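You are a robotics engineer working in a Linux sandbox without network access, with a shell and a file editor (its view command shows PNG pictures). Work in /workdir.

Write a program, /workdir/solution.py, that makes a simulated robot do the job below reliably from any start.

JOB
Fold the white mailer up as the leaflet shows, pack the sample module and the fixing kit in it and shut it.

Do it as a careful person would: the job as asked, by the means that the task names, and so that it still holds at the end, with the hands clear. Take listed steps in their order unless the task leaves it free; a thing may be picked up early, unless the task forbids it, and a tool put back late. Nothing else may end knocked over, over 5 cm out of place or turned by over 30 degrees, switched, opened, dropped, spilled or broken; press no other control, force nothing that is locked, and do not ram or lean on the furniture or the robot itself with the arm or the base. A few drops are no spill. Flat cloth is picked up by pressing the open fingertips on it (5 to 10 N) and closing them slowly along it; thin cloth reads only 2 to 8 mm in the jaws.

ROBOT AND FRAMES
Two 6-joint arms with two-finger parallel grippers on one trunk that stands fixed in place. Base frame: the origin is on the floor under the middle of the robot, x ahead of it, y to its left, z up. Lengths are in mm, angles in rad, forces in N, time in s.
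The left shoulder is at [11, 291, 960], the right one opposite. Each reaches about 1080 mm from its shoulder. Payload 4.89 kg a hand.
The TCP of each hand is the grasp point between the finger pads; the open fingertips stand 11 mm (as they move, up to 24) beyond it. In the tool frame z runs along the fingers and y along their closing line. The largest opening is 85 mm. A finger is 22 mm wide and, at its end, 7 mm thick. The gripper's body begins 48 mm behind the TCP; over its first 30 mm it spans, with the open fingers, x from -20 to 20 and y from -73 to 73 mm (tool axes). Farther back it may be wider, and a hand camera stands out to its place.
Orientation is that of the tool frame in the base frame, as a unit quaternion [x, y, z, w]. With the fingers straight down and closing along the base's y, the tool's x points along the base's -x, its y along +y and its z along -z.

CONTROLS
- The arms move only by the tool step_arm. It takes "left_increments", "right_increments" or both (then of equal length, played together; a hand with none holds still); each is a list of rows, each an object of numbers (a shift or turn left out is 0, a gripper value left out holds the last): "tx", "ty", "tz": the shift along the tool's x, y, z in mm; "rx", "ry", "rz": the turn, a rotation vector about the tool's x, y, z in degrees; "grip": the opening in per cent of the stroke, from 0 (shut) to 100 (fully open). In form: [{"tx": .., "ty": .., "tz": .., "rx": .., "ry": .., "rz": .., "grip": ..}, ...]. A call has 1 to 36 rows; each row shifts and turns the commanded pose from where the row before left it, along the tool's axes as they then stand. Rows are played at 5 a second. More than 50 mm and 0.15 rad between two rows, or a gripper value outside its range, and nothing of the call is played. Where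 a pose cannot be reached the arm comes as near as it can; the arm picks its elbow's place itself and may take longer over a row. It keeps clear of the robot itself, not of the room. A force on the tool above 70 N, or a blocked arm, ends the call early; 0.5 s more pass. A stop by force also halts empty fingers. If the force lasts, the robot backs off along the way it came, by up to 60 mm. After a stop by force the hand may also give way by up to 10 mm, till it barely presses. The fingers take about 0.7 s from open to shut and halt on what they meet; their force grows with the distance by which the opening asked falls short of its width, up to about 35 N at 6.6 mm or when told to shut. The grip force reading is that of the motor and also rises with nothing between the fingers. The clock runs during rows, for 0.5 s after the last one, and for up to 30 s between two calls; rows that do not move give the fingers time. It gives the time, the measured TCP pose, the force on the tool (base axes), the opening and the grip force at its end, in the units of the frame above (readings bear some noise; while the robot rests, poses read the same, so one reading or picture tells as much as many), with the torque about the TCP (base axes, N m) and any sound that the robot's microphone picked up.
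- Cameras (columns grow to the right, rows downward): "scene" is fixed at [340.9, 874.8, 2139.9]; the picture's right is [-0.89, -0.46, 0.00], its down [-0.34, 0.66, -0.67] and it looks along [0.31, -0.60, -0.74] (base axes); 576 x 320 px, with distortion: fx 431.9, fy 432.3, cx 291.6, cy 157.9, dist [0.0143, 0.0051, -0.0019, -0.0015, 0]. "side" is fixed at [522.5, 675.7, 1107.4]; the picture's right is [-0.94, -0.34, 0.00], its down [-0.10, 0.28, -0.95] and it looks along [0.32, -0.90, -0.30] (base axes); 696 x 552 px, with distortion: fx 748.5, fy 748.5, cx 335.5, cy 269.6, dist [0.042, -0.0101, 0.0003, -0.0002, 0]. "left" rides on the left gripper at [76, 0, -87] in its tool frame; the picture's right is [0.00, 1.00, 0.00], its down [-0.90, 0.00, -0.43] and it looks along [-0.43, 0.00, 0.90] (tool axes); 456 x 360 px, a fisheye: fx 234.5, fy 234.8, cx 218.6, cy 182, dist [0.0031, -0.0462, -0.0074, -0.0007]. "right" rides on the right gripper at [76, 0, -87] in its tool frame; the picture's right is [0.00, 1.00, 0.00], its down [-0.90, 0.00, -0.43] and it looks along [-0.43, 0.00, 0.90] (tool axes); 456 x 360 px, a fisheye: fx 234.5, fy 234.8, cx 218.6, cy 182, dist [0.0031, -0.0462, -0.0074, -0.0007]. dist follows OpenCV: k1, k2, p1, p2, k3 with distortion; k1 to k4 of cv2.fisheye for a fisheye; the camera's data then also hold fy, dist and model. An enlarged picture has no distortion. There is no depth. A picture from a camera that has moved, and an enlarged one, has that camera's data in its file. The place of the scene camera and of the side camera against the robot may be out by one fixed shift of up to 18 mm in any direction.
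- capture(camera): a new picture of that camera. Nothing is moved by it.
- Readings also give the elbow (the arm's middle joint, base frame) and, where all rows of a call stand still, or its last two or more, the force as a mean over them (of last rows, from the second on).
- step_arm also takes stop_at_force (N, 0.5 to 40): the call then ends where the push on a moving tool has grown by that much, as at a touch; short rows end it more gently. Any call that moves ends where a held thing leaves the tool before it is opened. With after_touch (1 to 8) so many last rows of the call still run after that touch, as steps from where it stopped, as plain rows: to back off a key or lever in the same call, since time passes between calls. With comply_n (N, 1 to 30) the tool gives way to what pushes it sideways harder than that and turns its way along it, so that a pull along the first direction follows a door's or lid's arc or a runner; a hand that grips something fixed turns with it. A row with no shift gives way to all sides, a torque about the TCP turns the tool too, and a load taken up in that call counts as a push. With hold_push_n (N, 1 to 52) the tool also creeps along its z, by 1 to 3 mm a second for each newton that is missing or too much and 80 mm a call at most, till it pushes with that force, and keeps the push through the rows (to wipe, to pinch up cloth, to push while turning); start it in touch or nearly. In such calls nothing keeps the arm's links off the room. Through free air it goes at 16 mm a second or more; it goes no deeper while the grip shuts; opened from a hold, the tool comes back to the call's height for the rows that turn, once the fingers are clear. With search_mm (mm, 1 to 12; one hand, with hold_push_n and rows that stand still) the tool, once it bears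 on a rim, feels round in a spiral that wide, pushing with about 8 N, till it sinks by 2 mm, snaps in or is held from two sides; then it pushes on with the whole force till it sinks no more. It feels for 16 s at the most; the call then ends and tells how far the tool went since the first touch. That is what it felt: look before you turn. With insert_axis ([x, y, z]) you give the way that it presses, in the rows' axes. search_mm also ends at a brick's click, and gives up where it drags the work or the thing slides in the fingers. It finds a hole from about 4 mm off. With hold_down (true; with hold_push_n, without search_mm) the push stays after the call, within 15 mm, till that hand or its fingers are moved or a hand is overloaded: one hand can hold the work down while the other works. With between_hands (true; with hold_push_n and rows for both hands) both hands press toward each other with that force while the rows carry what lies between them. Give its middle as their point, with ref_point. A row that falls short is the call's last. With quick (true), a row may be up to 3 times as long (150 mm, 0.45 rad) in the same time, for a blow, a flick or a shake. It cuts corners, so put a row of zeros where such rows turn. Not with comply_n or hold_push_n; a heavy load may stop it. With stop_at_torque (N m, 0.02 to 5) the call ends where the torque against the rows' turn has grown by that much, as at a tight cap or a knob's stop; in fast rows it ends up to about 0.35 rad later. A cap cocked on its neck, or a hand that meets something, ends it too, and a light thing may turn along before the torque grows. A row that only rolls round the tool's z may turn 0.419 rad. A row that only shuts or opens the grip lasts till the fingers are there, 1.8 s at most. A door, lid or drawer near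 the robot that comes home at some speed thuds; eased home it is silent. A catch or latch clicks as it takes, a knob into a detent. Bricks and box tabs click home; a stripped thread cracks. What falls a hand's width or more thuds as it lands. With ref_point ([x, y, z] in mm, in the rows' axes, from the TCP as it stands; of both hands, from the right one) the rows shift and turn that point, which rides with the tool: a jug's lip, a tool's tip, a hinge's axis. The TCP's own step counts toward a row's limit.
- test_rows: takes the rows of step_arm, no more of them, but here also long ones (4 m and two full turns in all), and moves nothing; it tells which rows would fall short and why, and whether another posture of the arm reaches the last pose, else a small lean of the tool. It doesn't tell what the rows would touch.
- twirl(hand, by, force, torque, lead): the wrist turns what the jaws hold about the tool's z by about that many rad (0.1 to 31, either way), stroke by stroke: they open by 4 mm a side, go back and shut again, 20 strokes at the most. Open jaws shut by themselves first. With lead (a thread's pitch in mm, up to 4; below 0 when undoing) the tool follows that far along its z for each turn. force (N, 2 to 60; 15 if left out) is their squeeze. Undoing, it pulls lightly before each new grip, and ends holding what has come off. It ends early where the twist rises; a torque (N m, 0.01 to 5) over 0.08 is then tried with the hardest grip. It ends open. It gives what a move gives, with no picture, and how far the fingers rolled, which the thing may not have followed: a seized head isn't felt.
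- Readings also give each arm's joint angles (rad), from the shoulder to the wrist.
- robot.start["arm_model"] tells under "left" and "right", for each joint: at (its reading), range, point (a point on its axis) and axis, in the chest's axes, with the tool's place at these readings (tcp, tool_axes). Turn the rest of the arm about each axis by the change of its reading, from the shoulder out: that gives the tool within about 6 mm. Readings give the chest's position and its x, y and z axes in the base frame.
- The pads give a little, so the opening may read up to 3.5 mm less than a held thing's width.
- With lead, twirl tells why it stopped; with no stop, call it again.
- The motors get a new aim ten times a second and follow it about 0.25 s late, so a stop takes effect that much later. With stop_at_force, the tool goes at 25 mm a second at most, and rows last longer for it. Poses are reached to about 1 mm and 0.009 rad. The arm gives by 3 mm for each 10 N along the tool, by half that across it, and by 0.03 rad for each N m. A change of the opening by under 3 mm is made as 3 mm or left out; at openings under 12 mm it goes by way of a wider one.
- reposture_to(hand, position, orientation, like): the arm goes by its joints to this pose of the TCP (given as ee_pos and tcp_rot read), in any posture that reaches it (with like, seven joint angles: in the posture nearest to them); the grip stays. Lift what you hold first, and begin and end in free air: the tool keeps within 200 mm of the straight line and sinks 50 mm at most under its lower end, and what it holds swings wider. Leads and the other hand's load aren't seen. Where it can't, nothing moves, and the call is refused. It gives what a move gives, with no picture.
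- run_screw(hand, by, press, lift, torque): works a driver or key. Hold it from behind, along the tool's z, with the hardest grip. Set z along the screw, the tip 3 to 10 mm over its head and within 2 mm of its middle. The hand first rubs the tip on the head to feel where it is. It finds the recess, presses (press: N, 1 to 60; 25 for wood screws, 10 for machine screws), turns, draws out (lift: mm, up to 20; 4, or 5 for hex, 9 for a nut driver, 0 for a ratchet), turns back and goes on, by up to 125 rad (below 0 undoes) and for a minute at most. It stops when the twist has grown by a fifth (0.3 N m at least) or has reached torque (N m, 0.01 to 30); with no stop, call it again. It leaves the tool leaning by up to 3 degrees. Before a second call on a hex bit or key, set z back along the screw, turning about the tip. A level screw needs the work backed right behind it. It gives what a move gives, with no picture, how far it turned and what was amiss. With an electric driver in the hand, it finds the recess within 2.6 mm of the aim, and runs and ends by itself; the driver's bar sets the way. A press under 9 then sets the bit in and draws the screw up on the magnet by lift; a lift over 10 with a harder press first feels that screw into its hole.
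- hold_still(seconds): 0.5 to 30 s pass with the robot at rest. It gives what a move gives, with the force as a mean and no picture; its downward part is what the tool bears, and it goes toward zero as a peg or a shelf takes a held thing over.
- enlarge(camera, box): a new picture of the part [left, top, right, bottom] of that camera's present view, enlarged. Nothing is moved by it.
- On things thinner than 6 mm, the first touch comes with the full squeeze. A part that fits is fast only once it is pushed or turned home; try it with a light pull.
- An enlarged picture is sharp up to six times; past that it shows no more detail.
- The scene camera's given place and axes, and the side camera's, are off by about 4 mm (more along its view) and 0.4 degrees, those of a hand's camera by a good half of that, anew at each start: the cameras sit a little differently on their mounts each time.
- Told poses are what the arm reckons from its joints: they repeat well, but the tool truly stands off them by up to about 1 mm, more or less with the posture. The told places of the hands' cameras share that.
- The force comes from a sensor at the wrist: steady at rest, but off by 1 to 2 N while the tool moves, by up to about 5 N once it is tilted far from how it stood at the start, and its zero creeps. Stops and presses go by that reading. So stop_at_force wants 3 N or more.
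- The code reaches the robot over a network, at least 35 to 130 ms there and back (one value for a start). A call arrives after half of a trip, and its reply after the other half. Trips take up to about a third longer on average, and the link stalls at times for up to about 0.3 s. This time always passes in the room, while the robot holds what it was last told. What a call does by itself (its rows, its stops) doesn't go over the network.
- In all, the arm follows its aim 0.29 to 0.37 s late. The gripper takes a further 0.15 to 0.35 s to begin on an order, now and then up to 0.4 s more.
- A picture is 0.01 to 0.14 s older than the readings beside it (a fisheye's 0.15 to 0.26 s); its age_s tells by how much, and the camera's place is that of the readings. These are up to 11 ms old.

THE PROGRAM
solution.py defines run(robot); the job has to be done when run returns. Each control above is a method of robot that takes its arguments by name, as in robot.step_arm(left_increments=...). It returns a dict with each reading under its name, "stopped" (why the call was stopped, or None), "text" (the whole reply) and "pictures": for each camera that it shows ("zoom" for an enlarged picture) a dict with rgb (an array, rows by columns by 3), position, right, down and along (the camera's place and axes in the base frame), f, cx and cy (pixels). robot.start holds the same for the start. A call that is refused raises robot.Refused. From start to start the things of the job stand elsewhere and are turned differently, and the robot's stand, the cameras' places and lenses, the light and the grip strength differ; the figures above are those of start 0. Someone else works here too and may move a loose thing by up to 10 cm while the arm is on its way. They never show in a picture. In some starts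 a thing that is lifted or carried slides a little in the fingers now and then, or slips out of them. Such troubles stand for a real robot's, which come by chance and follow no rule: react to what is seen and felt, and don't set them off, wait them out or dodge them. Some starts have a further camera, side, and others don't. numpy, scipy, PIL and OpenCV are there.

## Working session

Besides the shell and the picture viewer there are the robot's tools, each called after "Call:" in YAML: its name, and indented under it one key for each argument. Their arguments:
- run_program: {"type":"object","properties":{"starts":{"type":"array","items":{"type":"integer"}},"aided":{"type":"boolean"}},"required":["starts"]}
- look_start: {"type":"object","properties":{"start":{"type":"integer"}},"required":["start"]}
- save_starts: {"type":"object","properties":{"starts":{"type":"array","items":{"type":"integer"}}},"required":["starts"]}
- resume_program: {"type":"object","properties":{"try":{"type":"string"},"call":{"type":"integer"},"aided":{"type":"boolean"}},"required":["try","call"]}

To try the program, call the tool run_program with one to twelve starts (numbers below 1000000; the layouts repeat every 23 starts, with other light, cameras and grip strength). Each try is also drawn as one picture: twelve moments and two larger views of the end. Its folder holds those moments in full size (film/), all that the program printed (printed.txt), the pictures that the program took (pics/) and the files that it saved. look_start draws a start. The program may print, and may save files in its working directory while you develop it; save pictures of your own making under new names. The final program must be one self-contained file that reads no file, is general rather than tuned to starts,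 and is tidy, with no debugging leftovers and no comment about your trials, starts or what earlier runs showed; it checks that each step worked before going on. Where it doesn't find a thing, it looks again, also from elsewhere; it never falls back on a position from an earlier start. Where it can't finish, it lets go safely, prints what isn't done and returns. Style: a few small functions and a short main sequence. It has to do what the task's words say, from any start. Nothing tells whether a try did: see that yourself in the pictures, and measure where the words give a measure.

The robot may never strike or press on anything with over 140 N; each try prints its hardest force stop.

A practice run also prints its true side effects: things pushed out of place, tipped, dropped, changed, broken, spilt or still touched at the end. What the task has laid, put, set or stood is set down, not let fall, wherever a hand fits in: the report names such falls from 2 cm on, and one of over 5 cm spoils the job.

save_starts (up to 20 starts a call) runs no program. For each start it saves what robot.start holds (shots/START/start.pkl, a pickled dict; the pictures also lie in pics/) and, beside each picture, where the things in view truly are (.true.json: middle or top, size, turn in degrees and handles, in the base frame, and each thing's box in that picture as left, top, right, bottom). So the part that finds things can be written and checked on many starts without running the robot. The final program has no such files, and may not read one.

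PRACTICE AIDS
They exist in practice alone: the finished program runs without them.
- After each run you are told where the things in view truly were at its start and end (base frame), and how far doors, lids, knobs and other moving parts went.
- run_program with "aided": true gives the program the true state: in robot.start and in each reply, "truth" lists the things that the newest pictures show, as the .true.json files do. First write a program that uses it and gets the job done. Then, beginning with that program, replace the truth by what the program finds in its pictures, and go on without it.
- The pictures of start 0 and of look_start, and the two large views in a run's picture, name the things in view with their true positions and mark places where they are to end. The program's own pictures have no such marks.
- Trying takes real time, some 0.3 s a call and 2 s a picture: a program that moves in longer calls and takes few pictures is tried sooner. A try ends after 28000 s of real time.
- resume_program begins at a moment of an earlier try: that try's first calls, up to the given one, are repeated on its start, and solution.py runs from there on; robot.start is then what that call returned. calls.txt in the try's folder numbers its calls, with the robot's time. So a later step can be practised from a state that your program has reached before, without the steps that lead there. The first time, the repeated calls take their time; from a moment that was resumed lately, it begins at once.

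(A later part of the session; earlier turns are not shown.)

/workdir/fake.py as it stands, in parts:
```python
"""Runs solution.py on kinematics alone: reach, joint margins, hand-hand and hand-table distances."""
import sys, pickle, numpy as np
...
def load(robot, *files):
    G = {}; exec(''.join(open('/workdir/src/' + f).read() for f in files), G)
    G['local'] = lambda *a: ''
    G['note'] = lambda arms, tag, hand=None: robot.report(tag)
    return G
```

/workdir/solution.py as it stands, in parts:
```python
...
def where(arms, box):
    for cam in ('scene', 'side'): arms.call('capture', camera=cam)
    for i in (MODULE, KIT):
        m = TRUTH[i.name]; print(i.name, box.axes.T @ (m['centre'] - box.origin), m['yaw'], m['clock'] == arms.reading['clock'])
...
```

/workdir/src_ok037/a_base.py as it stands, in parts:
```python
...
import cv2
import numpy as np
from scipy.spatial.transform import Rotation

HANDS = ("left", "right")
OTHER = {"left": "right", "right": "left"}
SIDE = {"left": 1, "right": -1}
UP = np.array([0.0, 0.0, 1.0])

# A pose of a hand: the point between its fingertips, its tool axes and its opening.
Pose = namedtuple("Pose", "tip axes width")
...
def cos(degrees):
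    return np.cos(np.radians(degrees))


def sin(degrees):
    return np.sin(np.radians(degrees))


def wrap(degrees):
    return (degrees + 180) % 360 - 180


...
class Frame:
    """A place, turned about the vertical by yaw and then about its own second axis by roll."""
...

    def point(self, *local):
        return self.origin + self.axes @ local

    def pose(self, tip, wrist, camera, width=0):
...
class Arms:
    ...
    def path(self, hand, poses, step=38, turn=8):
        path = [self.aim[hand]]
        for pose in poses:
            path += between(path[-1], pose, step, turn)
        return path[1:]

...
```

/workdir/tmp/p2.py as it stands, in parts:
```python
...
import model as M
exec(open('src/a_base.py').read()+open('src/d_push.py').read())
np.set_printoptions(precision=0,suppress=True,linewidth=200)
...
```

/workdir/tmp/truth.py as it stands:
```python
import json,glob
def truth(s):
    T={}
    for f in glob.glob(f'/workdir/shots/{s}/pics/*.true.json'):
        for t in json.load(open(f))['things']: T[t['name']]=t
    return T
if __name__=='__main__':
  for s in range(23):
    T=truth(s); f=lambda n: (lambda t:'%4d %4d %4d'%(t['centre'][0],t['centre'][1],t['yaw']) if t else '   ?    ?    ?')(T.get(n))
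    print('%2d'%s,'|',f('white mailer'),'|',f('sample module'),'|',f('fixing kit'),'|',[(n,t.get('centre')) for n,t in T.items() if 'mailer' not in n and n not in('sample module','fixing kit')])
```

```bash
cd /workdir; python3 - <<'E'
s=open('src/a_base.py').read()
s=s.replace('''import numpy as np
from scipy.spatial.transform import Rotation
''','''import numpy as np
from scipy.ndimage import map_coordinates
from scipy.optimize import least_squares
from scipy.spatial.transform import Rotation
''')
open('src/a_base.py','w').write(s)
E
cat > src/b_see.py <<'E'


# ---------------------------------------------------------------- seeing

class View:
    """A picture of a hand's fisheye camera, sorted by colour."""

    def __init__(self, picture, error):
        self.picture, self.error, self.eye = picture, error, picture["position"]
        red, green, blue = cv2.split(cv2.GaussianBlur(np.float32(picture["rgb"]), (0, 0), 0.6))
        self.mat = np.uint8((red < 0.72 * green) & (blue < 1.15 * green) & (green - red > 15))
        self.orange = np.uint8((red > 1.3 * green) & (blue < 0.7 * green) & (red > 50))
        self.blue = np.uint8((blue > 1.4 * green) & (blue > 1.8 * red) & (blue > 45))
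        inside, outside = (cv2.distanceTransform(mask, cv2.DIST_L2, 5) for mask in (self.mat, 1 - self.mat))
        self.from_rim = inside - outside + 0.5 - self.mat

    def sample(self, image, points):
        """The image's values where these points of the room appear in it."""
        camera = self.picture
        local = (points - self.eye) @ np.column_stack([camera[axis] for axis in ("right", "down", "along")])
        x, y, z = np.moveaxis(local + self.error[:3] + np.cross(self.error[3:] / 600, local), -1, 0)
        radius = np.hypot(x, y) + 1e-9
        angle = np.arctan2(radius, z)
        scale = angle * np.polyval([*camera["dist"][::-1], 1], np.minimum(angle, 1.3) ** 2) / radius
        pixels = camera["cy"] + camera["fy"] * scale * y, camera["cx"] + camera["f"] * scale * x
        return map_coordinates(image, pixels, order=1, mode="nearest", output=float)

    def depth_in_mat(self, points):
        """By how many mm the points appear inside the rim of the visible mat (below 0: outside it)."""
        return self.sample(self.from_rim, points) * np.linalg.norm(points - self.eye, axis=-1) / self.picture["f"]

    def on_table(self, points):
        """The places of the table's plane that lie behind the points."""
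        return self.eye + (points - self.eye) * (self.eye[2] - TABLE) / (self.eye[2] - points[..., 2:])


def dotted(corners, spacing=8):
    """Points along the line through the corners."""
    return np.vstack([np.linspace(start, end, int(np.linalg.norm(end - start) / spacing) + 1, endpoint=False)
                      for start, end in zip(corners, corners[1:])])


def flat_shape(line):
    """Card that lies on the table, given by the right half of its outline."""
    half = dotted(np.array([(u, v, 1.4) for u, v in line]))
    return lambda view, place: np.vstack([half, half * (-1, 1, 1)])


def block_shape(length, width, height):
    """A block, whose outline depends on where it is seen from."""
    corners = np.array([(u * length / 2, v * width / 2, z) for u in (-1, 1) for v in (-1, 1) for z in (0, height)])

    def outline(view, place):
        order = cv2.convexHull(np.float32(view.on_table(place.points(corners))[:, :2]), returnPoints=False)[:, 0]
        return dotted(corners[[*order, order[0]]], 4)
    return outline


FRONT_LINE = [(12, -118.5), (95, -118.5), (119, -114), (143.5, -100), (143.5, -56)]
SIDE_LINE = [(146, -55), (163, -55), (170, -51), (232.3, -48.3), (233.5, 0), (232.3, 48.3), (170, 51), (163, 55), (146, 55)]
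LID_LINE = [(143.5, 56), (143.5, 100), (119, 114), (96, 119), (116, 133), (142.7, 166), (142.7, 197.5), (87, 217), (82.5, 224),
            (82.5, 262), (76, 276), (62, 282.5), (0, 282.5)]
FLAT = flat_shape(FRONT_LINE + SIDE_LINE + LID_LINE)
BACK_UP = flat_shape(FRONT_LINE + SIDE_LINE + [(104, 55)])
ENDS_UP = flat_shape([(104, -55)] + SIDE_LINE + [(104, 55)])
TRAY = block_shape(199, 111, 68)


def outlines(views, shape, place, edge):
    """For each view, the points of the shape's outline that have the mat behind them."""
    dots = [shape(view, place) for view in views]
    return [points[view.on_table(place.points(points))[:, 0] > edge + 10] for view, points in zip(views, dots)]


def misfits(views, dots, places):
    """How far the outlines' points appear off the mat's rim, for any number of places (x, y, yaw)."""
    x, y, yaw = np.moveaxis(np.asarray(places, float), -1, 0)[..., None]
    results = []
    for view, points in zip(views, dots):
        u, v, z = points.T
        there = np.broadcast_arrays(x + u * cos(yaw) - v * sin(yaw), y + u * sin(yaw) + v * cos(yaw), TABLE + z)
        results.append(view.depth_in_mat(np.stack(there, -1)))
    return np.concatenate(results, -1)


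def search(views, shape, guess, reach, turn):
    """The place within reach and turn of the guess where the shape's outline best follows the mat's rim."""
    dots = [points[::len(points) // 60 + 1] for points in outlines(views, shape, guess, -np.inf)]
    best = np.array([*guess.origin[:2], guess.yaw])
    for step, twist in ((20, 8), (7, 3), (2.5, 1)):
        shifts, turns = np.arange(-reach, reach + 1, step), np.arange(-turn, turn + 0.1, twist)
        places = best + np.stack(np.meshgrid(shifts, shifts, turns), -1).reshape(-1, 3)
        costs = np.concatenate([np.abs(np.clip(misfits(views, dots, part), -1.5 * step, 3 * step)).mean(-1)
                                for part in np.array_split(places, len(places) // 4000 + 1)])
        best, reach, turn = places[np.argmin(costs)], 1.4 * step, 1.5 * twist
    return Frame((*best[:2], TABLE), best[2])


def refine(views, shape, place, edge, errors=np.zeros((0, 6))):
    """The best place near this one, and the share of the outline that fits. Given camera errors are corrected too."""
    dots = outlines(views, shape, place, edge)

    def residuals(values):
        errors[:] = values[4:].reshape(-1, 6)
        misses = misfits(views, dots, values[:3]) - values[3]
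        return np.r_[misses / np.sqrt(1 + (misses / 2.5) ** 2), 2 * values[3], 2 * values[4:]]
    values = least_squares(residuals, np.r_[place.origin[:2], place.yaw, 0, errors.ravel()]).x
    return Frame((*values[:2], TABLE), values[2]), np.mean(abs(residuals(values)) < 2)
E
python3 - <<'E'
s=open('/workdir/src/a_base.py').read()
s=s.replace('''    def point(self, *local):
        return self.origin + self.axes @ local
''','''    def points(self, local):
        return self.origin + local @ self.axes.T

    def point(self, *local):
        return self.points(np.array(local))
''').replace('''UP = np.array([0.0, 0.0, 1.0])
''','''UP = np.array([0.0, 0.0, 1.0])
TABLE = 740  # height of the packing table
''')
open('/workdir/src/a_base.py','w').write(s)
E
cat > tmp/v2.py <<'E'
import sys; sys.path[:0]=['/workdir','/workdir/tmp']
import pickle, os, time
from truth import truth
exec(open('/workdir/src/a_base.py').read()+open('/workdir/src/b_see.py').read())
np.set_printoptions(precision=1,suppress=True,linewidth=200)
E=[]
for s in sorted(map(int,os.listdir('shots'))):
    st=pickle.load(open(f'shots/{s}/start.pkl','rb')); T=truth(s)['white mailer']; t=np.r_[T['centre'][:2],T['yaw']]
    err=np.zeros((2,6)); views=[View(st['pictures'][c],err[i]) for i,c in enumerate(HANDS)]
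    t0=time.time(); p=search(views,FLAT,Frame((780,-220,TABLE),0),200,180); t1=time.time()
    d=lambda p: np.r_[p.origin[:2]-t[:2],wrap(p.yaw-t[2])]
    a,q=refine(views,FLAT,p,630); one=[refine([v],FLAT,p,630)[0] for v in views]
    b,q2=refine(views,FLAT,a,630,err)
    print(s,d(p),'both',d(a),'%.2f'%q,'L',d(one[0]),'R',d(one[1]),'cal',d(b),'%.2f'%q2,'t=%.1f,%.1f'%(t1-t0,time.time()-t1)); E.append([d(a),d(one[0]),d(one[1]),d(b)])
E=np.array(E); print(E.mean(0),E.std(0),abs(E).max(0))
E
python3 tmp/v2.py
```

```text
0 [ 0.2  0.7 -0.5] both [ 0.3  0.4 -0.4] 0.76 L [-3.7  1.5 -0.5] R [ 1.9  0.5 -0.4] cal [-0.3  1.2 -0.5] 0.86 t=0.3,0.1
1 [-3.8 -6.3 -0.5] both [-2.5 -5.4 -0.3] 0.81 L [-2.5 -4.2 -0.2] R [-2.7 -6.7 -0.4] cal [-1.2 -3.7 -0.3] 0.82 t=0.2,0.1
2 [-0.3 -2.8 -0.5] both [-0.2  0.2 -0.2] 0.65 L [ 0.8 -1.8 -0.1] R [-1.2  2.1  0. ] cal [-2.3 -1.3 -0.1] 0.70 t=0.3,0.1
3 [-1.3 -3.3  0.5] both [-2.1 -3.3  0.5] 0.80 L [-2.  -4.   0.6] R [-2.  -2.6  0.3] cal [-1.6 -3.   0.5] 0.81 t=0.2,0.1
4 [-0.3 -0.8 -0.5] both [-0.  -1.2 -0.2] 0.86 L [ 1.6 -2.3 -0.4] R [-1.6 -0.3 -0.1] cal [-0.7 -0.4 -0.2] 0.86 t=0.2,0.1
5 [-3.3 -0.3  0.5] both [-1.7 -0.3  0.4] 0.78 L [-3.4 -0.6  0.3] R [-0.7  0.6  0.4] cal [-1.9 -1.1  0.3] 0.80 t=0.2,0.1
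6 [-1.3 -0.8 -0.5] both [-2.1 -0.7 -0.3] 0.70 L [-4.1 -0.8 -0.2] R [-0.7 -0.3 -0.5] cal [-2.1  0.2 -0.4] 0.71 t=0.3,0.1
7 [-1.8 -6.3 -0.5] both [-1.4 -5.3 -0.4] 0.65 L [ 0.7 -8.7 -0.4] R [-3.2 -4.  -0.4] cal [-2.3 -5.1 -0.4] 0.70 t=0.2,0.1
8 [ 1.7 -3.3 -0.5] both [ 0.4 -4.1 -0.1] 0.63 L [  5.4 -11.6  -0.2] R [ 0.4 -3.5 -0.1] cal [ 0.8 -3.  -0.1] 0.73 t=0.2,0.1
9 [-0.8 -5.3  0.5] both [-1.  -4.3  0.3] 0.83 L [ 1.  -5.5  0.3] R [-3.2 -3.6  0.4] cal [-1.2 -3.6  0.3] 0.84 t=0.2,0.1
10 [4.2 0.2 0.5] both [5.2 0.5 0.1] 0.43 L [5.3 0.7 0.1] R [-7.5 -4.6  0.3] cal [ 5.  -2.5  0.3] 0.48 t=0.2,0.1
11 [ 1.7 -2.3  0.5] both [ 0.9 -2.   0.2] 0.72 L [ 6.2 -3.9  0.3] R [ 0.1 -1.7  0.3] cal [ 1.2 -1.3  0.3] 0.84 t=0.2,0.1
12 [-3.8 -1.3 -0.5] both [-3.4 -0.5 -0. ] 0.78 L [-3.9  0.2  0. ] R [-3.3 -0.9 -0.1] cal [-3.2 -0.5 -0. ] 0.79 t=0.2,0.1
13 [ 1.2  2.7 -0.5] both [1.8 2.6 0.1] 0.71 L [ 2.1  1.9 -0.1] R [ 0.   4.5 -0. ] cal [ 0.3  1.2 -0.1] 0.73 t=0.3,0.1
14 [ 1.7 -3.8  0.5] both [ 0.6 -2.3  0.1] 0.58 L [ 3.1 -8.4  0.1] R [ 0.6 -2.5  0.1] cal [0.8 0.3 0.1] 0.63 t=0.2,0.2
15 [ 1.7 -4.3  0.5] both [ 0.4 -1.5  0.1] 0.81 L [-1.5 -2.6  0.2] R [ 2.9 -0.2  0.2] cal [-0.9 -1.8  0.2] 0.84 t=0.3,0.1
16 [-5.8 -1.3  0.5] both [-6.2 -1.6  0.2] 0.62 L [-3.  2. -0.] R [-6.9 -2.6  0.2] cal [-3.7  0.1  0.1] 0.69 t=0.3,0.1
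17 [ 1.7 -2.8 -0.5] both [ 1.3 -1.1 -0.3] 0.77 L [-0.9 -1.3 -0.5] R [ 4.4 -0.3 -0.4] cal [ 1.7 -1.  -0.4] 0.80 t=0.3,0.1
18 [-3.3  1.7 -0.5] both [ 0.5 -0.8  0.2] 0.77 L [ 1.1 -1.1  0.2] R [-0.5 -0.4  0.2] cal [-0.7  0.5  0.2] 0.80 t=0.3,0.1
19 [-1.8 -0.3 -0.5] both [-1.3 -1.2 -0.5] 0.68 L [-1.3 -1.3 -0.4] R [-1.3 -1.  -0.7] cal [-1.2 -1.9 -0.6] 0.68 t=0.3,0.1
20 [-2.3 -6.3  0.5] both [ 0.3 -4.3  0.2] 0.51 L [ 0.6 -4.5  0.1] R [ 0.1 -2.8  0.3] cal [-0.5 -2.5  0.2] 0.53 t=0.3,0.1
21 [ 1.2 -0.3 -0.5] both [ 0.5  0.7 -0.2] 0.59 L [ 3.9 -4.1 -0.1] R [-0.1  1.8 -0.1] cal [ 0.3  1.1 -0. ] 0.70 t=0.3,0.1
22 [-1.3 -0.8  0.5] both [ 1.3 -3.4  0.1] 0.74 L [-3.1 -5.6  0.2] R [ 3.4 -1.9  0.1] cal [-2.3 -2.9  0.2] 0.86 t=0.3,0.1
23 [ 0.2  0.7 -0.5] both [ 1.8 -3.1 -0.3] 0.59 L [ 2.2 -3.4 -0.3] R [-0.9  2.9 -0.3] cal [-0.  -1.  -0.4] 0.66 t=0.3,0.1
24 [ 3.7  3.2 -1.5] both [ 5.6 -0.4 -0.7] 0.49 L [-7.6  1.2 -0.7] R [ 5.9 -1.7 -0.6] cal [ 0.1 -1.4 -0.5] 0.79 t=0.3,0.1
25 [-2.8 -5.3  0.5] both [-1.9 -3.3  0.2] 0.75 L [-2.1 -1.7 -0. ] R [-1.6 -4.5  0.2] cal [-1.5 -2.2  0.1] 0.76 t=0.2,0.1
26 [-1.3 -0.8 -0.5] both [-2.8 -0.9 -1.1] 0.49 L [ 4.4 -1.   0.4] R [-7.1 -3.2 -0.1] cal [-0.3 -1.9  0.1] 0.78 t=0.3,0.2
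27 [-0.3 -0.8 -0.5] both [ 0.8 -2.2 -0.2] 0.74 L [ 4.2 -3.8 -0.2] R [-1.  -0.8 -0.2] cal [ 0.5 -1.2 -0.2] 0.80 t=0.2,0.2
28 [-0.8 -5.3  0.5] both [ 1.4 -3.7  0.1] 0.80 L [ 2.1 -3.3  0.1] R [ 0.5 -4.6  0.2] cal [ 0.3 -4.2  0.1] 0.81 t=0.3,0.1
29 [ 5.7 -5.3 -0.5] both [ 2.3 -2.3 -0.1] 0.64 L [ 0.6 -2.4  0.1] R [ 4.9 -2.8 -0.3] cal [ 0.2 -2.5 -0.1] 0.67 t=0.3,0.1
30 [-1.8 -1.8  0.5] both [-1.4  0.6  0.2] 0.64 L [-4.1 -3.3 -0.4] R [-0.7  1.8  0.1] cal [-2.7  0.6 -0.1] 0.76 t=0.3,0.1
31 [-3.3 -6.3  1.5] both [-0.4 -1.8  0.6] 0.47 L [-0.4 -1.5  0.6] R [-5.3 -7.   0.6] cal [-0.3 -2.   0.6] 0.52 t=0.2,0.1
32 [-0.8 -2.8  0.5] both [ 0.1 -2.2  0.7] 0.47 L [ 1.  -2.1  0.6] R [-3.5 -3.1  0.3] cal [-0.2 -1.1  0.5] 0.51 t=0.2,0.1
33 [-5.3  0.2  0.5] both [-4.1 -0.3  0.2] 0.60 L [4.6 0.8 0.1] R [-5.3 -0.2  0.4] cal [0.4 1.8 0.2] 0.74 t=0.3,0.1
34 [ 0.7 -1.8 -0.5] both [-0.4 -2.   0.1] 0.53 L [-0.9 -2.1  0.2] R [ 6.5 -0.4  0.4] cal [ 0.5 -2.7  0.2] 0.63 t=0.2,0.1
35 [-3.8 -1.3  0.5] both [ 0.8  1.8 -0.1] 0.66 L [-4.7 -2.3 -0.5] R [ 1.2  2.2 -0.1] cal [-2.3 -0.6 -0.2] 0.79 t=0.3,0.1
36 [-4.8 -4.8 -1.5] both [-0.3 -3.4 -0.3] 0.44 L [ 0.1 -3.8 -0.2] R [-6.5 -3.2 -0.8] cal [-2.4 -1.9 -0.3] 0.47 t=0.2,0.1
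37 [-2.8  3.2 -0.5] both [-3.4  3.8 -0. ] 0.66 L [-4.3  4.5 -0.1] R [-1.3 -2.9  0.2] cal [-1.2  0.6  0. ] 0.73 t=0.2,0.1
38 [-0.8 -1.8  0.5] both [-2.1 -1.8  0.6] 0.56 L [ 2.4  2.3 -0. ] R [-3.4 -2.2  0.4] cal [0.2 1.  0.1] 0.68 t=0.2,0.1
39 [-3.3 -4.8  0.5] both [ 1.  -1.4 -0.3] 0.63 L [ 3.3 -5.3  0.2] R [-1.5 -1.5  0.2] cal [-0.6 -1.3  0.2] 0.79 t=0.2,0.1
47 [-1.8 -1.8 -0.5] both [-0.6 -0.3 -0.5] 0.87 L [-0.9 -1.  -0.3] R [-0.1  0.5 -0.7] cal [-0.8 -0.7 -0.4] 0.87 t=0.2,0.1
70 [-3.8 -8.8 -0.5] both [-3.8 -4.7 -0.3] 0.71 L [-3.6 -1.6 -0.4] R [-4.2 -7.8 -0.2] cal [-2.6 -3.4 -0.3] 0.78 t=0.2,0.1
93 [ 0.7 -1.8 -0.5] both [ 0.6 -1.5 -0.9] 0.63 L [ 4.  -5.2 -0.4] R [-2.4 -0.7 -0.2] cal [-0.9 -1.5 -0.3] 0.88 t=0.2,0.1
116 [-1.8 -4.3  0.5] both [ 0.4 -0.8 -0.5] 0.79 L [-0.6 -1.7 -0.9] R [ 1.7  1.  -0.2] cal [-0.2 -1.9 -0.5] 0.81 t=0.2,0.1
139 [-1.3 -1.8 -0.5] both [-1.4 -2.7 -0.5] 0.81 L [-0.9 -2.9 -0.4] R [-1.9 -2.8 -0.5] cal [-1.2 -2.6 -0.4] 0.82 t=0.2,0.1
[[-0.4 -1.6 -0.1]
 [ 0.  -2.3 -0.1]
 [-1.  -1.6 -0. ]
 [-0.7 -1.4 -0. ]] [[2.2 2.  0.4]
 [3.2 3.  0.3]
 [3.2 2.6 0.3]
 [1.5 1.6 0.3]] [[ 6.2  5.4  1.1]
 [ 7.6 11.6  0.9]
 [ 7.5  7.8  0.8]
 [ 5.   5.1  0.6]]
```

```bash
cd /workdir; head -52 runs/037_start24/printed.txt | cut -c1-170; grep -n "click" -B6 -A3 runs/034_start24/printed.txt | cut -c1-170; cat tmp/f3.py | head -40
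```

```text
#3 68 [-93.3  -4.9  68.4] F=0,0,1 w=0.0 F=90 B=88 L=3 lo=90 lt=80 li=100 ro=90 rt=81 ri=98 rbe=90 (721,-100,742;-90,0) 
   #4 note: heard: click, click
#4 66 [-93.2  -4.9  68.1] F=-1,0,4 w=0.0 lt=81 li=99 
#5 64 [-92.9  -4.9  68. ] F=-2,0,8 w=0.0 lt=81 li=99 
#6 62 [-92.5  -4.8  67.8] F=-3,1,12 w=0.0 lt=81 li=98 
#7 60 [-92.5  -4.8  67.6] F=-3,0,14 w=0.0 lt=82 li=97 
#9 up F=0,0,0 w=0.0 lt=84 li=95 
#11 leant F=-4,-2,3 w=0.0 B=84 L=-44 (722,-101,742;-91,1) 
#12 off F=-1,-2,2 w=0.0 B=89 L=-22 (721,-100,742;-90,0) 
#16 look  (721,-100,741;-90,0) ?F,B,L
#21 gripped F=0,-1,0 w=54.0 ?rbe
#23 above F=0,0,-2 w=54.0 ?rbe
#24 low F=0,0,-1 w=54.0 ?rbe
#25 down True [ 0.1 -0.4  7.4] F=0,0,-1 w=54.0 (721,-100,743;-90,1) ?rbe
#27 let go F=0,0,0 w=62.3 (727,-102,741;-89,0) ?rbe
#29 look  ?F,B,L,rbe
#34 gripped F=0,0,0 w=38.0 ?F,B,L,rbe
#36 above F=0,0,0 w=38.0 ?rbe
#37 low F=1,0,0 w=38.0 ?rbe
#38 down True [-0.4 -0.2  0.2] F=0,0,1 w=38.0 ?rbe
#40 let go F=1,0,0 w=46.7 ?rbe
#42 look  ?F,B,L,rbe
sample module [-0.1 -3.  15. ] -88.0 True
fixing kit [-1.  0. 36.] 91.0 True
#47 flap F=1,-1,4 w=2.7 B=91 L=-4 T=3 (727,-101,741;-89,0) ?rbe
#50 folded F=0,-3,-2 w=0.0 rw=161 (726,-100,741;-89,0) ?rbe
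#51 left F=2,-2,-2 w=0.0 rw=86 ?rbe
#57 flap F=2,1,3 w=2.7 (727,-101,742;-89,0) ?rbe
#60 folded F=-2,-2,3 w=0.0 lw=162 (727,-101,741;-89,0) ?rbe
#61 left F=0,-3,2 w=0.0 lw=86 ?rbe
#64 rolled F=2,-1,5 w=2.7 L=-8 T=93 (734,-101,741;-89,0) ?rbe
#66 rolled F=1,-1,3 w=2.7 L=32 T=52 (733,-101,741;-89,0) ?rbe
#68 off F=1,0,-2 w=39.9 L=10 ?rbe
#69 look  ?rbe
#71 20,92 F=-1,0,4 w=55.5 L=18 T=87 ?rbe
#72 38,109 F=-1,0,5 w=36.5 L=36 T=104 rw=88 (734,-101,741;-89,0) ?rbe
#73 55,114 F=-3,1,4 w=35.7 L=52 T=110 lw=88 ?rbe
#74 69,108 F=-1,1,3 w=36.9 L=66 T=107 ?rbe
#75 93 F=0,0,3 w=60.8 L=90 T=90 rw=89 ?rbe
#77 eased F=1,0,0 w=60.4 ?rbe
#78 off F=1,0,-1 w=60.4 ?rbe
#80 later  ?F,B,L,T,rbe
35-#66 84 F=2,-2,-2 w=48.3 ro=77 rt=3 ri=3 rfe=88 rbe=88 rw=1 ?L
36-#67 over F=1,-2,1 w=48.6 ro=90 rt=42 ri=14 rfe=90 rbe=90 (721,-99,742;-89,0) ?B
37-#68 down F=1,0,3 w=48.6 rt=99 ri=28 (721,-99,742;-90,0) ?L
38-#69 28 F=1,2,2 w=28.5 ri=56 (721,-100,742;-90,0) ?L
39-#70 17 F=-2,6,10 w=20.5 rt=89 ri=75 ?L
40-#71 13 F=-5,6,17 w=17.5 rt=81 ri=88 (721,-100,741;-90,0) ?L
41:   #72 note: heard: click, click
42-#72 pinch F=-2,-1,15 w=9.5 ri=99 (721,-100,742;-90,0) ?L
43-#73 open F=1,0,0 w=39.9 (721,-99,742;-90,0) ?L
44-#74 up F=1,-1,0 w=39.9 ?rfe,rbe
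import sys,types; sys.path.insert(0,'.')
from fake import *
Fake.hold_still=lambda s,seconds: s.reply()
for edge in (605,):
  print('edge',edge)
  rb=Fake(24,edge); G=load(rb,'a_base.py','d_push.py','e_fold.py','f_pack.py','g_lid.py'); G['true_box']=lambda a: box; g=types.SimpleNamespace(**G)
  room=types.SimpleNamespace(edge=edge,top=740); arms=g.Arms(rb); box=g.workplace(room)
  arms.move_both(left=[g.resting('left',room)],right=[g.resting('right',room)]); rb.report('rest')
  arms.move('right',g.front_hold(box,'right',lean=0)); arms.move('left',g.beside(box,'left'));rb.reset()
  g.roll_side_wall(arms,'left',box); g.lean_lid_back(arms,'left',box); g.let_go(arms,'right',g.resting('right',room)); arms.move('left',g.resting('left',room))
  g.pack(arms,room,g.MODULE,g.Frame((703,243,740),25),box,2.8); g.pack(arms,room,g.KIT,g.Frame((701,-578,740),-1),box,26.8)
  g.close_box(arms,room,box)
```

```bash
cd /workdir; cat > src/a_base.py <<'E'
"""Folds the white mailer, packs the sample module and the fixing kit in it and shuts it.

The box's own frame has its origin under the middle of its floor, u to its right, v toward its lid and z up.
Lengths are in mm and angles in degrees.
"""
import re
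from collections import namedtuple

import cv2
import numpy as np
from scipy.ndimage import map_coordinates
from scipy.optimize import least_squares
from scipy.spatial.transform import Rotation

HANDS = ("left", "right")
OTHER = {"left": "right", "right": "left"}
SIDE = {"left": 1, "right": -1}
SHOULDERS = {"left": 60 + 420j, "right": 60 - 420j}  # first joints of the arms, as x + y * 1j
REACH = 885  # from there, with the fingers straight down
TABLE = 740  # height of the packing table
WORK_Y = -100  # where along the table the box is folded
UP = np.array([0.0, 0.0, 1.0])

# A pose of a hand: the point between its fingertips, its tool axes and its opening.
Pose = namedtuple("Pose", "tip axes width")


class Trouble(Exception):
    """A step did not work."""


def require(condition, complaint):
    if not condition:
        raise Trouble(complaint)


# ---------------------------------------------------------------- geometry

def unit(vector):
    return np.asarray(vector, float) / np.linalg.norm(vector)


def cos(degrees):
    return np.cos(np.radians(degrees))


def sin(degrees):
    return np.sin(np.radians(degrees))


def wrap(degrees):
    return (degrees + 180) % 360 - 180


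def finger_length(width):
    """How far the fingertips stand beyond the TCP at this opening."""
    return np.sqrt(57.5**2 - (width / 2 - 5.7) ** 2) - 33


def shifted(pose, by):
    return pose._replace(tip=pose.tip + by)


def drawn_back(pose, distance):
    return shifted(pose, -distance * pose.axes[:, 2])


def at_height(pose, height):
    return shifted(pose, (TABLE + height - pose.tip[2]) * UP)


class Frame:
    """A place, turned about the vertical by yaw and then about its own second axis by roll."""

    def __init__(self, origin, yaw, roll=0):
        self.origin, self.yaw = np.array(origin, float), wrap(yaw)
        self.axes = Rotation.from_euler("ZY", (yaw, roll), degrees=True).as_matrix()

    def points(self, local):
        return self.origin + np.array(local) @ self.axes.T

    def point(self, *local):
        return self.points(local)

    def pose(self, tip, wrist, camera, width=0):
        """The fingertips at tip, the wrist and the camera in the given directions from them."""
        z = -unit(self.axes @ wrist)
        y = unit(np.cross(z, self.axes @ camera))
        return Pose(self.point(*tip), np.column_stack([np.cross(y, z), y, z]), width)

    def near(self, other, distance, turn):
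        return np.linalg.norm(self.origin - other.origin) < distance and abs(wrap(self.yaw - other.yaw)) < turn


def upright(x, y, height, yaw=0, width=0):
    """The fingers straight down, so high above the table; the camera looks along yaw."""
    return Frame((x, y, TABLE), yaw).pose((0, 0, height), UP, (-1, 0, 0), width)


def between(start, end, step, turn):
    """Poses on the straight way to end, at most step mm and turn degrees apart."""
    spin = Rotation.from_matrix(start.axes.T @ end.axes).as_rotvec()
    count = int(max(np.linalg.norm(end.tip - start.tip) / step, np.degrees(np.linalg.norm(spin)) / turn)) + 1
    return [Pose(start.tip + part * (end.tip - start.tip), start.axes @ Rotation.from_rotvec(part * spin).as_matrix(),
                 start.width + part * (end.width - start.width)) for part in np.arange(1, count + 1) / count]


# ---------------------------------------------------------------- moving

class Bot:
    """Moves the hands through poses. Keeps the newest readings and what is known of the table and the box."""

    def __init__(self, robot):
        self.robot, self.reading = robot, robot.start
        self.aim = {hand: self.pose(hand) for hand in HANDS}
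        self.camera_errors = np.zeros((2, 6))
        self.edge = 600  # x of the table's front edge; a rough figure till it has been seen
        self.ends = self.box = self.holder = None
        self.clicked = False

    def call(self, control, **arguments):
        try:
            reply = getattr(self.robot, control)(**arguments)
        except self.robot.Refused as refusal:
            raise Trouble(str(refusal)) from refusal
        if "left_ee_pos" in reply:
            self.reading = reply
        self.clicked |= "click" in reply["text"]
        return reply

    def wait(self, seconds):
        self.call("hold_still", seconds=seconds)

    def width(self, hand):
        return self.reading[hand + "_grip_width"]

    def force(self, hand):
        return np.array(self.reading[hand + "_ft_force"])

    def has_card(self, hand):
        return self.aim[hand].width == 0 and 1 < self.width(hand) < 5

    def pose(self, hand, width=None):
        """The measured pose, as it would be at the given opening."""
        width = min(85, self.width(hand)) if width is None else width
        axes = Rotation.from_quat(self.reading[hand + "_tcp_rot"]).as_matrix()
        return Pose(self.reading[hand + "_ee_pos"] + finger_length(width) * axes[:, 2], axes, width)

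    def rows(self, hand, poses):
        rows = []
        for pose in poses:
            last = self.aim[hand]
            shift = drawn_back(pose, finger_length(pose.width)).tip - drawn_back(last, finger_length(last.width)).tip
            spin = Rotation.from_matrix(last.axes.T @ pose.axes).as_rotvec(degrees=True)
            row = dict(zip(("tx", "ty", "tz", "rx", "ry", "rz"), map(float, [*last.axes.T @ shift, *spin])))
            if pose.width != last.width:
                row["grip"] = float(np.clip(pose.width / 0.85, 0, 100))
            rows.append(row)
            self.aim[hand] = pose
        return rows

    def play(self, paths, **options):
        """Plays one pose a row. Tells whether a touch that was asked for ended the call."""
        count = max(map(len, paths.values()))
        paths = {hand: path + path[-1:] * (count - len(path)) for hand, path in paths.items()}
        first = 0
        while first < count:
            rows = {hand + "_increments": self.rows(hand, path[first:first + 36]) for hand, path in paths.items()}
            stopped = self.call("step_arm", **rows, **options)["stopped"]
            for hand in paths:
                self.follow(hand, stopped or "hold_push_n" in options)
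            if not stopped:
                first += 36
            elif "as was asked" in stopped:
                return True
            elif "left the tool" in stopped:
                first += min(int(re.search(r"row (\d+)", stopped)[1]), count - first - 1, 36) or 1
            else:
                raise Trouble(stopped)
        return False

    def follow(self, hand, interrupted):
        """Takes the measured pose as the aim where the robot has done so, or where the free hand is off its aim."""
        aim = self.aim[hand]
        now = self.pose(hand, aim.width)
        off = np.linalg.norm(now.tip - aim.tip) + 40 * np.linalg.norm(now.axes - aim.axes)
        if interrupted or off > 20 or off > 3.5 and np.linalg.norm(self.force(hand)) < 5:
            self.aim[hand] = now
        require(interrupted or off <= 20, f"the {hand} hand did not get to where it was sent")

    def path(self, hand, poses, step=38, turn=8):
        path = [self.aim[hand]]
        for pose in poses:
            path += between(path[-1], pose, step, turn)
        return path[1:]

    def move(self, hand, *poses, step=38, turn=8, **options):
        return self.play({hand: self.path(hand, poses, step, turn)}, **options)

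    def move_both(self, poses):
        self.play({hand: self.path(hand, [pose]) for hand, pose in zip(HANDS, poses)})


# Where the hands look from: x from the table's edge, y outward from the work, height and inward turn.
LOOKOUTS = [(-70, 330, 290, 0), (110, 300, 260, 70), (-30, 200, 260, -20)]


def lookout(bot, hand, number=0, width=0):
    x, y, height, turn = LOOKOUTS[number]
    return upright(bot.edge + x, WORK_Y + y * SIDE[hand], height, -turn * SIDE[hand], width)


def go_rest(bot, hand, *by_way_of):
    bot.move(hand, *by_way_of, lookout(bot, hand))


def withdraw(bot, hand):
    """Lets go of any card and takes the hand out of the work, the way that its fingers point."""
    pose = bot.aim[hand]
    if pose.tip[2] < TABLE + 250:
        pose = shifted(pose, 5 * UP)._replace(width=min(pose.width + 25, 85) if bot.width(hand) > 1 else 0)
        bot.move(hand, pose)
        bot.move(hand, drawn_back(pose, 100), at_height(drawn_back(pose, 100), 270))
    go_rest(bot, hand)
E
cat > src/b_see.py <<'E'


# ---------------------------------------------------------------- seeing

def colour_mask(rgb, colour):
    """Where the green mat shows, or a thing of the given colour together with the print on it."""
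    red, green, blue = cv2.split(cv2.GaussianBlur(np.float32(rgb), (0, 0), 0.6))
    mask = np.uint8({"green": (red < 0.72 * green) & (blue < 1.15 * green) & (green - red > 15),
                     "orange": (red > 1.2 * green) & (blue < 0.75 * green) & (red - blue > 25),
                     "blue": (blue > 1.35 * green) & (blue > 1.8 * red) & (blue - green > 15)}[colour])
    if colour != "green":
        joined = cv2.morphologyEx(mask, cv2.MORPH_CLOSE, np.ones((5, 5)))
        for contour in cv2.findContours(joined, cv2.RETR_EXTERNAL, cv2.CHAIN_APPROX_SIMPLE)[0]:
            cv2.fillConvexPoly(mask, cv2.convexHull(contour), 1)
    return mask


class View:
    """Where a hand's fisheye camera sees one colour. The error is that of the camera's shift and turn on its mount."""

    def __init__(self, picture, colour, error):
        self.camera, self.error, self.eye = picture, error, picture["position"]
        self.axes = np.column_stack([picture[axis] for axis in ("right", "down", "along")])
        mask = colour_mask(picture["rgb"], colour)
        inside, outside = (cv2.distanceTransform(part, cv2.DIST_L2, 5) for part in (mask, 1 - mask))
        self.from_rim = np.clip(inside - outside + 0.5 - mask, -99, 99)

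    def depth(self, points):
        """By how many mm these points of the room appear inside the colour's rim (below 0: outside it)."""
        local = (points - self.eye) @ self.axes
        x, y, z = np.moveaxis(local + self.error[:3] + np.cross(self.error[3:] / 600, local), -1, 0)
        radius = np.hypot(x, y) + 1e-9
        angle = np.arctan2(radius, z)
        scale = angle * np.polyval([*self.camera["dist"][::-1], 1], np.minimum(angle, 1.3) ** 2) / radius
        pixels = self.camera["cy"] - 0.5 + self.camera["fy"] * scale * y, self.camera["cx"] - 0.5 + self.camera["f"] * scale * x
        return map_coordinates(self.from_rim, pixels, order=1, cval=-99) * np.hypot(radius, z) / self.camera["f"]

    def on_table(self, points):
        """The places of the table's plane that lie behind the points."""
        return self.eye + (points - self.eye) * (self.eye[2] - TABLE) / (self.eye[2] - points[..., 2:])


def look(bot, hands=HANDS, colour="green"):
    bot.wait(0.5)
    return [View(bot.call("capture", camera=hand)["pictures"][hand], colour, bot.camera_errors[HANDS.index(hand)]) for hand in hands]


def shows(views, points):
    """For each point, whether any view has its colour there. Where the mat shows, nothing is in the way."""
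    return np.any([view.depth(points) > 0 for view in views], 0)


def dotted(corners, spacing=8):
    """Points along the line through the corners."""
    return np.vstack([np.linspace(start, end, int(np.linalg.norm(end - start) / spacing) + 1, endpoint=False)
                      for start, end in zip(corners, corners[1:])])


def flat_shape(line):
    """Card that lies on the table, given by the right half of its outline."""
    half = dotted(np.array([(u, v, 1.4) for u, v in line]))
    return lambda view, place: np.vstack([half, half * (-1, 1, 1)])


def block_shape(length, width, height):
    """A block, whose outline depends on where it is seen from."""
    corners = np.array([(u * length / 2, v * width / 2, z) for u in (-1, 1) for v in (-1, 1) for z in (0, height)])

    def outline(view, place):
        order = cv2.convexHull(np.float32(view.on_table(place.points(corners))[:, :2]), returnPoints=False)[:, 0]
        return dotted(corners[[*order, order[0]]], 4)
    return outline


FRONT_LINE = [(12, -118.5), (95, -118.5), (119, -114), (143.5, -100), (143.5, -56)]
SIDE_LINE = [(146, -55), (163, -55), (170, -51), (232.3, -48.3), (233.5, 0), (232.3, 48.3), (170, 51), (163, 55), (146, 55)]
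LID_LINE = [(143.5, 56), (143.5, 100), (119, 114), (96, 119), (116, 133), (142.7, 166), (142.7, 197.5), (87, 217), (82.5, 224),
            (82.5, 262), (76, 276), (62, 282.5), (0, 282.5)]
FLAT = flat_shape(FRONT_LINE + SIDE_LINE + LID_LINE)
BACK_UP = flat_shape(FRONT_LINE + SIDE_LINE + [(104, 55)])
ENDS_UP = flat_shape([(104, -55)] + SIDE_LINE + [(104, 55)])
TRAY = block_shape(199, 111, 68)


def misfits(views, outlines, height, places):
    """How far the outlines' points appear off the colour's rim, for any number of places (x, y, yaw)."""
    x, y, yaw = np.moveaxis(np.asarray(places), -1, 0)[..., None]
    results = []
    for view, points in zip(views, outlines):
        u, v, z = points.T
        there = np.broadcast_arrays(x + u * cos(yaw) - v * sin(yaw), y + u * sin(yaw) + v * cos(yaw), height + z)
        results.append(view.depth(np.stack(there, -1)))
    return np.concatenate(results, -1)


def search(views, shape, guess, reach, turn):
    """The place within reach and turn of the guess where the shape's outline best follows the colour's rim."""
    outlines = [points[::len(points) // 60 + 1] for points in (shape(view, guess) for view in views)]
    best, height = np.array([*guess.origin[:2], guess.yaw]), guess.origin[2]
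    for step, twist in ((15, 8), (6, 3), (2.5, 1)):
        shifts, turns = np.arange(-reach, reach + 1, step), np.arange(-turn, turn + 0.1, twist)
        places = best + np.stack(np.meshgrid(shifts, shifts, turns), -1).reshape(-1, 3)
        costs = [np.minimum(abs(misfits(views, outlines, height, part)), 1.5 * step).mean(-1)
                 for part in np.array_split(places, len(places) // 4000 + 1)]
        best, reach, turn = places[np.argmin(np.concatenate(costs))], 2 * step, 2 * twist
    return Frame((*best[:2], height), best[2])


def refine(views, shape, place, edge=-np.inf, errors=np.zeros((0, 6))):
    """The best place near this one, and the share of the outline that fits. Given camera errors are corrected too.

    What is seen against the floor, before the table's edge, is left out.
    """
    outlines = [shape(view, place) for view in views]
    outlines = [points[view.on_table(place.points(points))[:, 0] > edge + 10] for view, points in zip(views, outlines)]

    def residuals(values):
        errors[:] = values[4:].reshape(-1, 6)
        misses = misfits(views, outlines, place.origin[2], values[:3]) - values[3]
        return np.r_[misses / np.hypot(1, misses / 2.5), 2 * values[3:]]
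    values = least_squares(residuals, np.r_[place.origin[:2], place.yaw, 0, errors.ravel()]).x
    fitting = abs(residuals(values)[:3 - len(values)]) < 2
    return Frame((*values[:2], place.origin[2]), values[2]), fitting.sum() / max(len(fitting), 40)


def table_map(views, xs, ys, height=0):
    """A picture from above, with a row for each x and a column for each y, of where the views' colour shows."""
    return np.uint8(shows(views, np.stack(np.meshgrid(xs, ys, TABLE + height, indexing="ij"), -1)[:, :, 0]))


def survey(bot):
    """Finds the table's edge and ends and the flat blank, and from the blank how the cameras sit on the hands."""
    views = []
    for number in range(len(LOOKOUTS))[::-1]:
        bot.move_both([lookout(bot, hand, number) for hand in HANDS])
        views += look(bot)
    xs, ys = np.arange(400, 1100, 2), np.arange(-1000, 700, 10)
    mat = table_map(views, xs, ys)
    columns = mat.sum(0) > 60
    require(columns.any(), "the table is not in view")
    bot.edge, bot.ends = np.median(xs[mat[:, columns].argmax(0)]), ys[columns][[0, -1]]
    place = search(views, FLAT, Frame((bot.edge + 200, WORK_Y - 100, TABLE), 0), 270, 180)
    bot.camera_errors[:] = 0
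    bot.box, share = refine(views, FLAT, place, bot.edge, bot.camera_errors)
    require(share > 0.5, "the flat blank was not found")


def see_box(bot, shape, hands=HANDS):
    """The box's place as these hands see it from where they are, or None; and their views."""
    views = look(bot, hands)
    place, share = refine(views, shape, search(views, shape, bot.box, 135, 48), bot.edge)
    return place if share > 0.35 else None, views


def find_box(bot, shape):
    """Looks for the box from one lookout after the other. Gives the views in which it was found."""
    for number in range(len(LOOKOUTS)):
        if number:
            bot.move_both([lookout(bot, hand, number) for hand in HANDS])
        place, views = see_box(bot, shape)
        if number:
            bot.move_both([lookout(bot, hand) for hand in HANDS])
        if place:
            bot.box = place
            return views
    raise Trouble("the box was not found")


def confirm_box(bot, shape, hand):
    """Checks with the resting hand's camera that the box is where it is taken to be."""
    place, _ = see_box(bot, shape, [hand])
    require(place and place.near(bot.box, 9, 4), "the box has moved")


def is_clear(views, box, points):
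    """Whether the mat shows through most of these points of the box's frame."""
    return shows(views, box.points(points)).mean() > 0.6
E
cat > src/d_push.py <<'E'


# ---------------------------------------------------------------- sliding the flat blank

# Points of the blank as u + v * 1j: its centre of weight, its outermost corners, and its inner corners (nooks)
# with the way that each one opens.
WEIGHT, WEIGHT_SPREAD = 55j, 145
EXTREMES = np.array([235 + 50j, 235 - 50j, 143 - 110j, 143 + 197j, 75 + 282j])
EXTREMES = np.r_[EXTREMES, -EXTREMES.conj()]
NOOKS = [(155 + 66j, 45), (155 - 66j, -45), (128 + 122j, 5), (95 + 229j, 35)]
NOOKS += [(-place.conjugate(), 180 - way) for place, way in NOOKS]
CLEARED = (WORK_Y - 420, WORK_Y + 320)  # the stretch of the table that is cleared for the blank


def spun(degrees):
    return np.exp(1j * np.radians(degrees))


def pushes(place, heading, edge):
    """What pushing in each nook would do to a blank at this place and heading, and which hands may do it.

    The axes of the results are: nook, direction of the push, length of the push.
    """
    nook = np.array([nook for nook, _ in NOOKS])[:, None, None]
    force = -spun(np.array([way for _, way in NOOKS])[:, None, None] + np.linspace(-50, 50, 9)[:, None])
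    arm = nook - WEIGHT
    rate = (arm.conj() * force).imag / WEIGHT_SPREAD**2 + 1e-9
    turn = np.exp(1j * rate * np.arange(0, 330, 15) / abs(force + 1j * rate * arm))
    weight = place + heading * (WEIGHT + force * (turn - 1) / (1j * rate))
    heading = heading * turn
    place = weight - heading * WEIGHT
    finger = place + heading * nook
    corners = place + heading * EXTREMES[:, None, None, None]
    trespasses = (edge + 50 - weight.real, edge + 25 - finger.real, CLEARED[0] - corners.imag.min(0), corners.imag.max(0) - CLEARED[1],
                  np.where(corners.imag < WORK_Y - 50, corners.real, 0).max(0) - edge - 300)  # the leaflet stands beyond that
    safe = np.all([depth <= np.maximum(depth[..., :1] + 2, 0) for depth in trespasses], 0) & (finger.real > edge + 25)
    allowed = [np.logical_and.accumulate(safe & (abs(finger - SHOULDERS[hand]) < REACH), -1) for hand in HANDS]
    return place, heading, finger, allowed[0] | allowed[1]


def lid_misfit(place, heading, edge, spare):
    """By how many mm the blank misses lying with a corner of its lid over the table's edge, with some to spare."""
    corner = (place + heading * (-np.sign(heading.real) * 41 + 255j)).real
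    weight = (place + heading * WEIGHT).real
    slant = np.degrees(np.arctan2(heading.imag, abs(heading.real)))
    misses = (corner - edge + 12, edge + 35 - weight, 3 * (abs(slant - 25) - 20), (abs(place.imag - WORK_Y) - 90) / 2)
    return sum(np.maximum(miss + spare, 0) for miss in misses)


def plan_push(box, edge):
    """The hand and the fingertip's way for the first of up to two pushes that bring the blank to the edge."""
    place, heading, finger, allowed = pushes(complex(*box.origin[:2]), spun(box.yaw), edge)
    options = np.argwhere(allowed[..., 1:]) + (0, 0, 1)
    require(len(options), "the blank is out of reach")
    costs = []
    for nook, way, length in options:
        first = place[nook, way, length], heading[nook, way, length]
        places, headings, _, further = pushes(*first, edge)
        second = np.where(further, lid_misfit(places, headings, edge, 25), 1e3) + 0.6 * np.arange(places.shape[-1])
        costs.append(0.5 * length + min(lid_misfit(*first, edge, 25), second.min() + 20))
    nook, way, length = options[np.argmin(costs)]
    track = finger[nook, way, :length + 1]
    hand = min(HANDS, key=lambda hand: abs(track - SHOULDERS[hand]).max())
    return hand, np.r_[track[0] + 16 * spun(box.yaw + NOOKS[nook][1]), track]


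def push_along(bot, hand, track):
    """Draws the shut fingertips along the mat. They bear on it lightly, else they would climb onto the card."""
    start = upright(track[0].real, track[0].imag, 0)
    bot.move(hand, at_height(start, 120), at_height(start, 30))
    confirm_box(bot, FLAT, OTHER[hand])
    bot.move(hand, at_height(start, 8))
    unloaded = bot.force(hand)[2]
    require(bot.move(hand, at_height(start, -8), step=2, stop_at_force=4), "the fingertips did not meet the mat")
    mat = bot.aim[hand].tip[2]
    height = mat - 2 - TABLE
    bot.move(hand, at_height(bot.aim[hand], height))
    for first in range(1, len(track), 4):
        way = [upright(point.real, point.imag, height) for point in track[first:first + 4]]
        if bot.move(hand, *way, step=8, stop_at_force=20) or bot.pose(hand).tip[2] > mat + 2:
            break
        height += np.clip((bot.force(hand)[2] - unloaded - 6) / 3, -1, 1)
    bot.move(hand, shifted(bot.aim[hand], 10 * UP), step=5)
    go_rest(bot, hand, shifted(bot.aim[hand], 140 * UP))


def slide_to_edge(bot):
    """Pushes the blank by its inner corners till a corner of its lid lies over the table's edge."""
    for _ in range(8):
        find_box(bot, FLAT)
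        if lid_misfit(complex(*bot.box.origin[:2]), spun(bot.box.yaw), bot.edge, 0) == 0:
            return
        push_along(bot, *plan_push(bot.box, bot.edge))
    raise Trouble("the blank could not be slid to the table's edge")
E
cat > src/e_fold.py <<'E'


# ---------------------------------------------------------------- raising the back wall and the front wall

def edge_hand(box):
    """The hand on whose side the box has its nearer end."""
    return "right" if cos(box.yaw) < 0 else "left"


def hold_down(bot, hand, pose):
    """Presses the fingertips on the card at pose and leaves them pressing."""
    bot.move(hand, drawn_back(pose, 110), shifted(pose, 5 * UP))
    bot.play({hand: [bot.aim[hand]] * 7}, hold_push_n=20, hold_down=True, insert_axis=list(pose.axes.T @ -UP))
    require(bot.force(hand)[2] > 10, "the hand found nothing to hold down")


def let_up(bot, hand):
    pose = shifted(bot.aim[hand], 12 * UP)
    go_rest(bot, hand, pose, drawn_back(pose, 130))


def behind_wall(crease, along, angle, radius, slope):
    """The shut fingers against the outer face of a wall that is raised by angle, the hand rising at slope."""
    gap = 1.4 + 11 * abs(cos(angle - slope))
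    tip = (radius * cos(angle) + gap * sin(angle), along, 1.5 + radius * sin(angle) - gap * cos(angle))
    return crease.pose(tip, (cos(slope), 0, sin(slope)), (sin(slope), 0, -cos(slope)))


def sweep(crease, keys):
    """Poses along the arc through keys of (along, angle, radius, slope)."""
    poses = []
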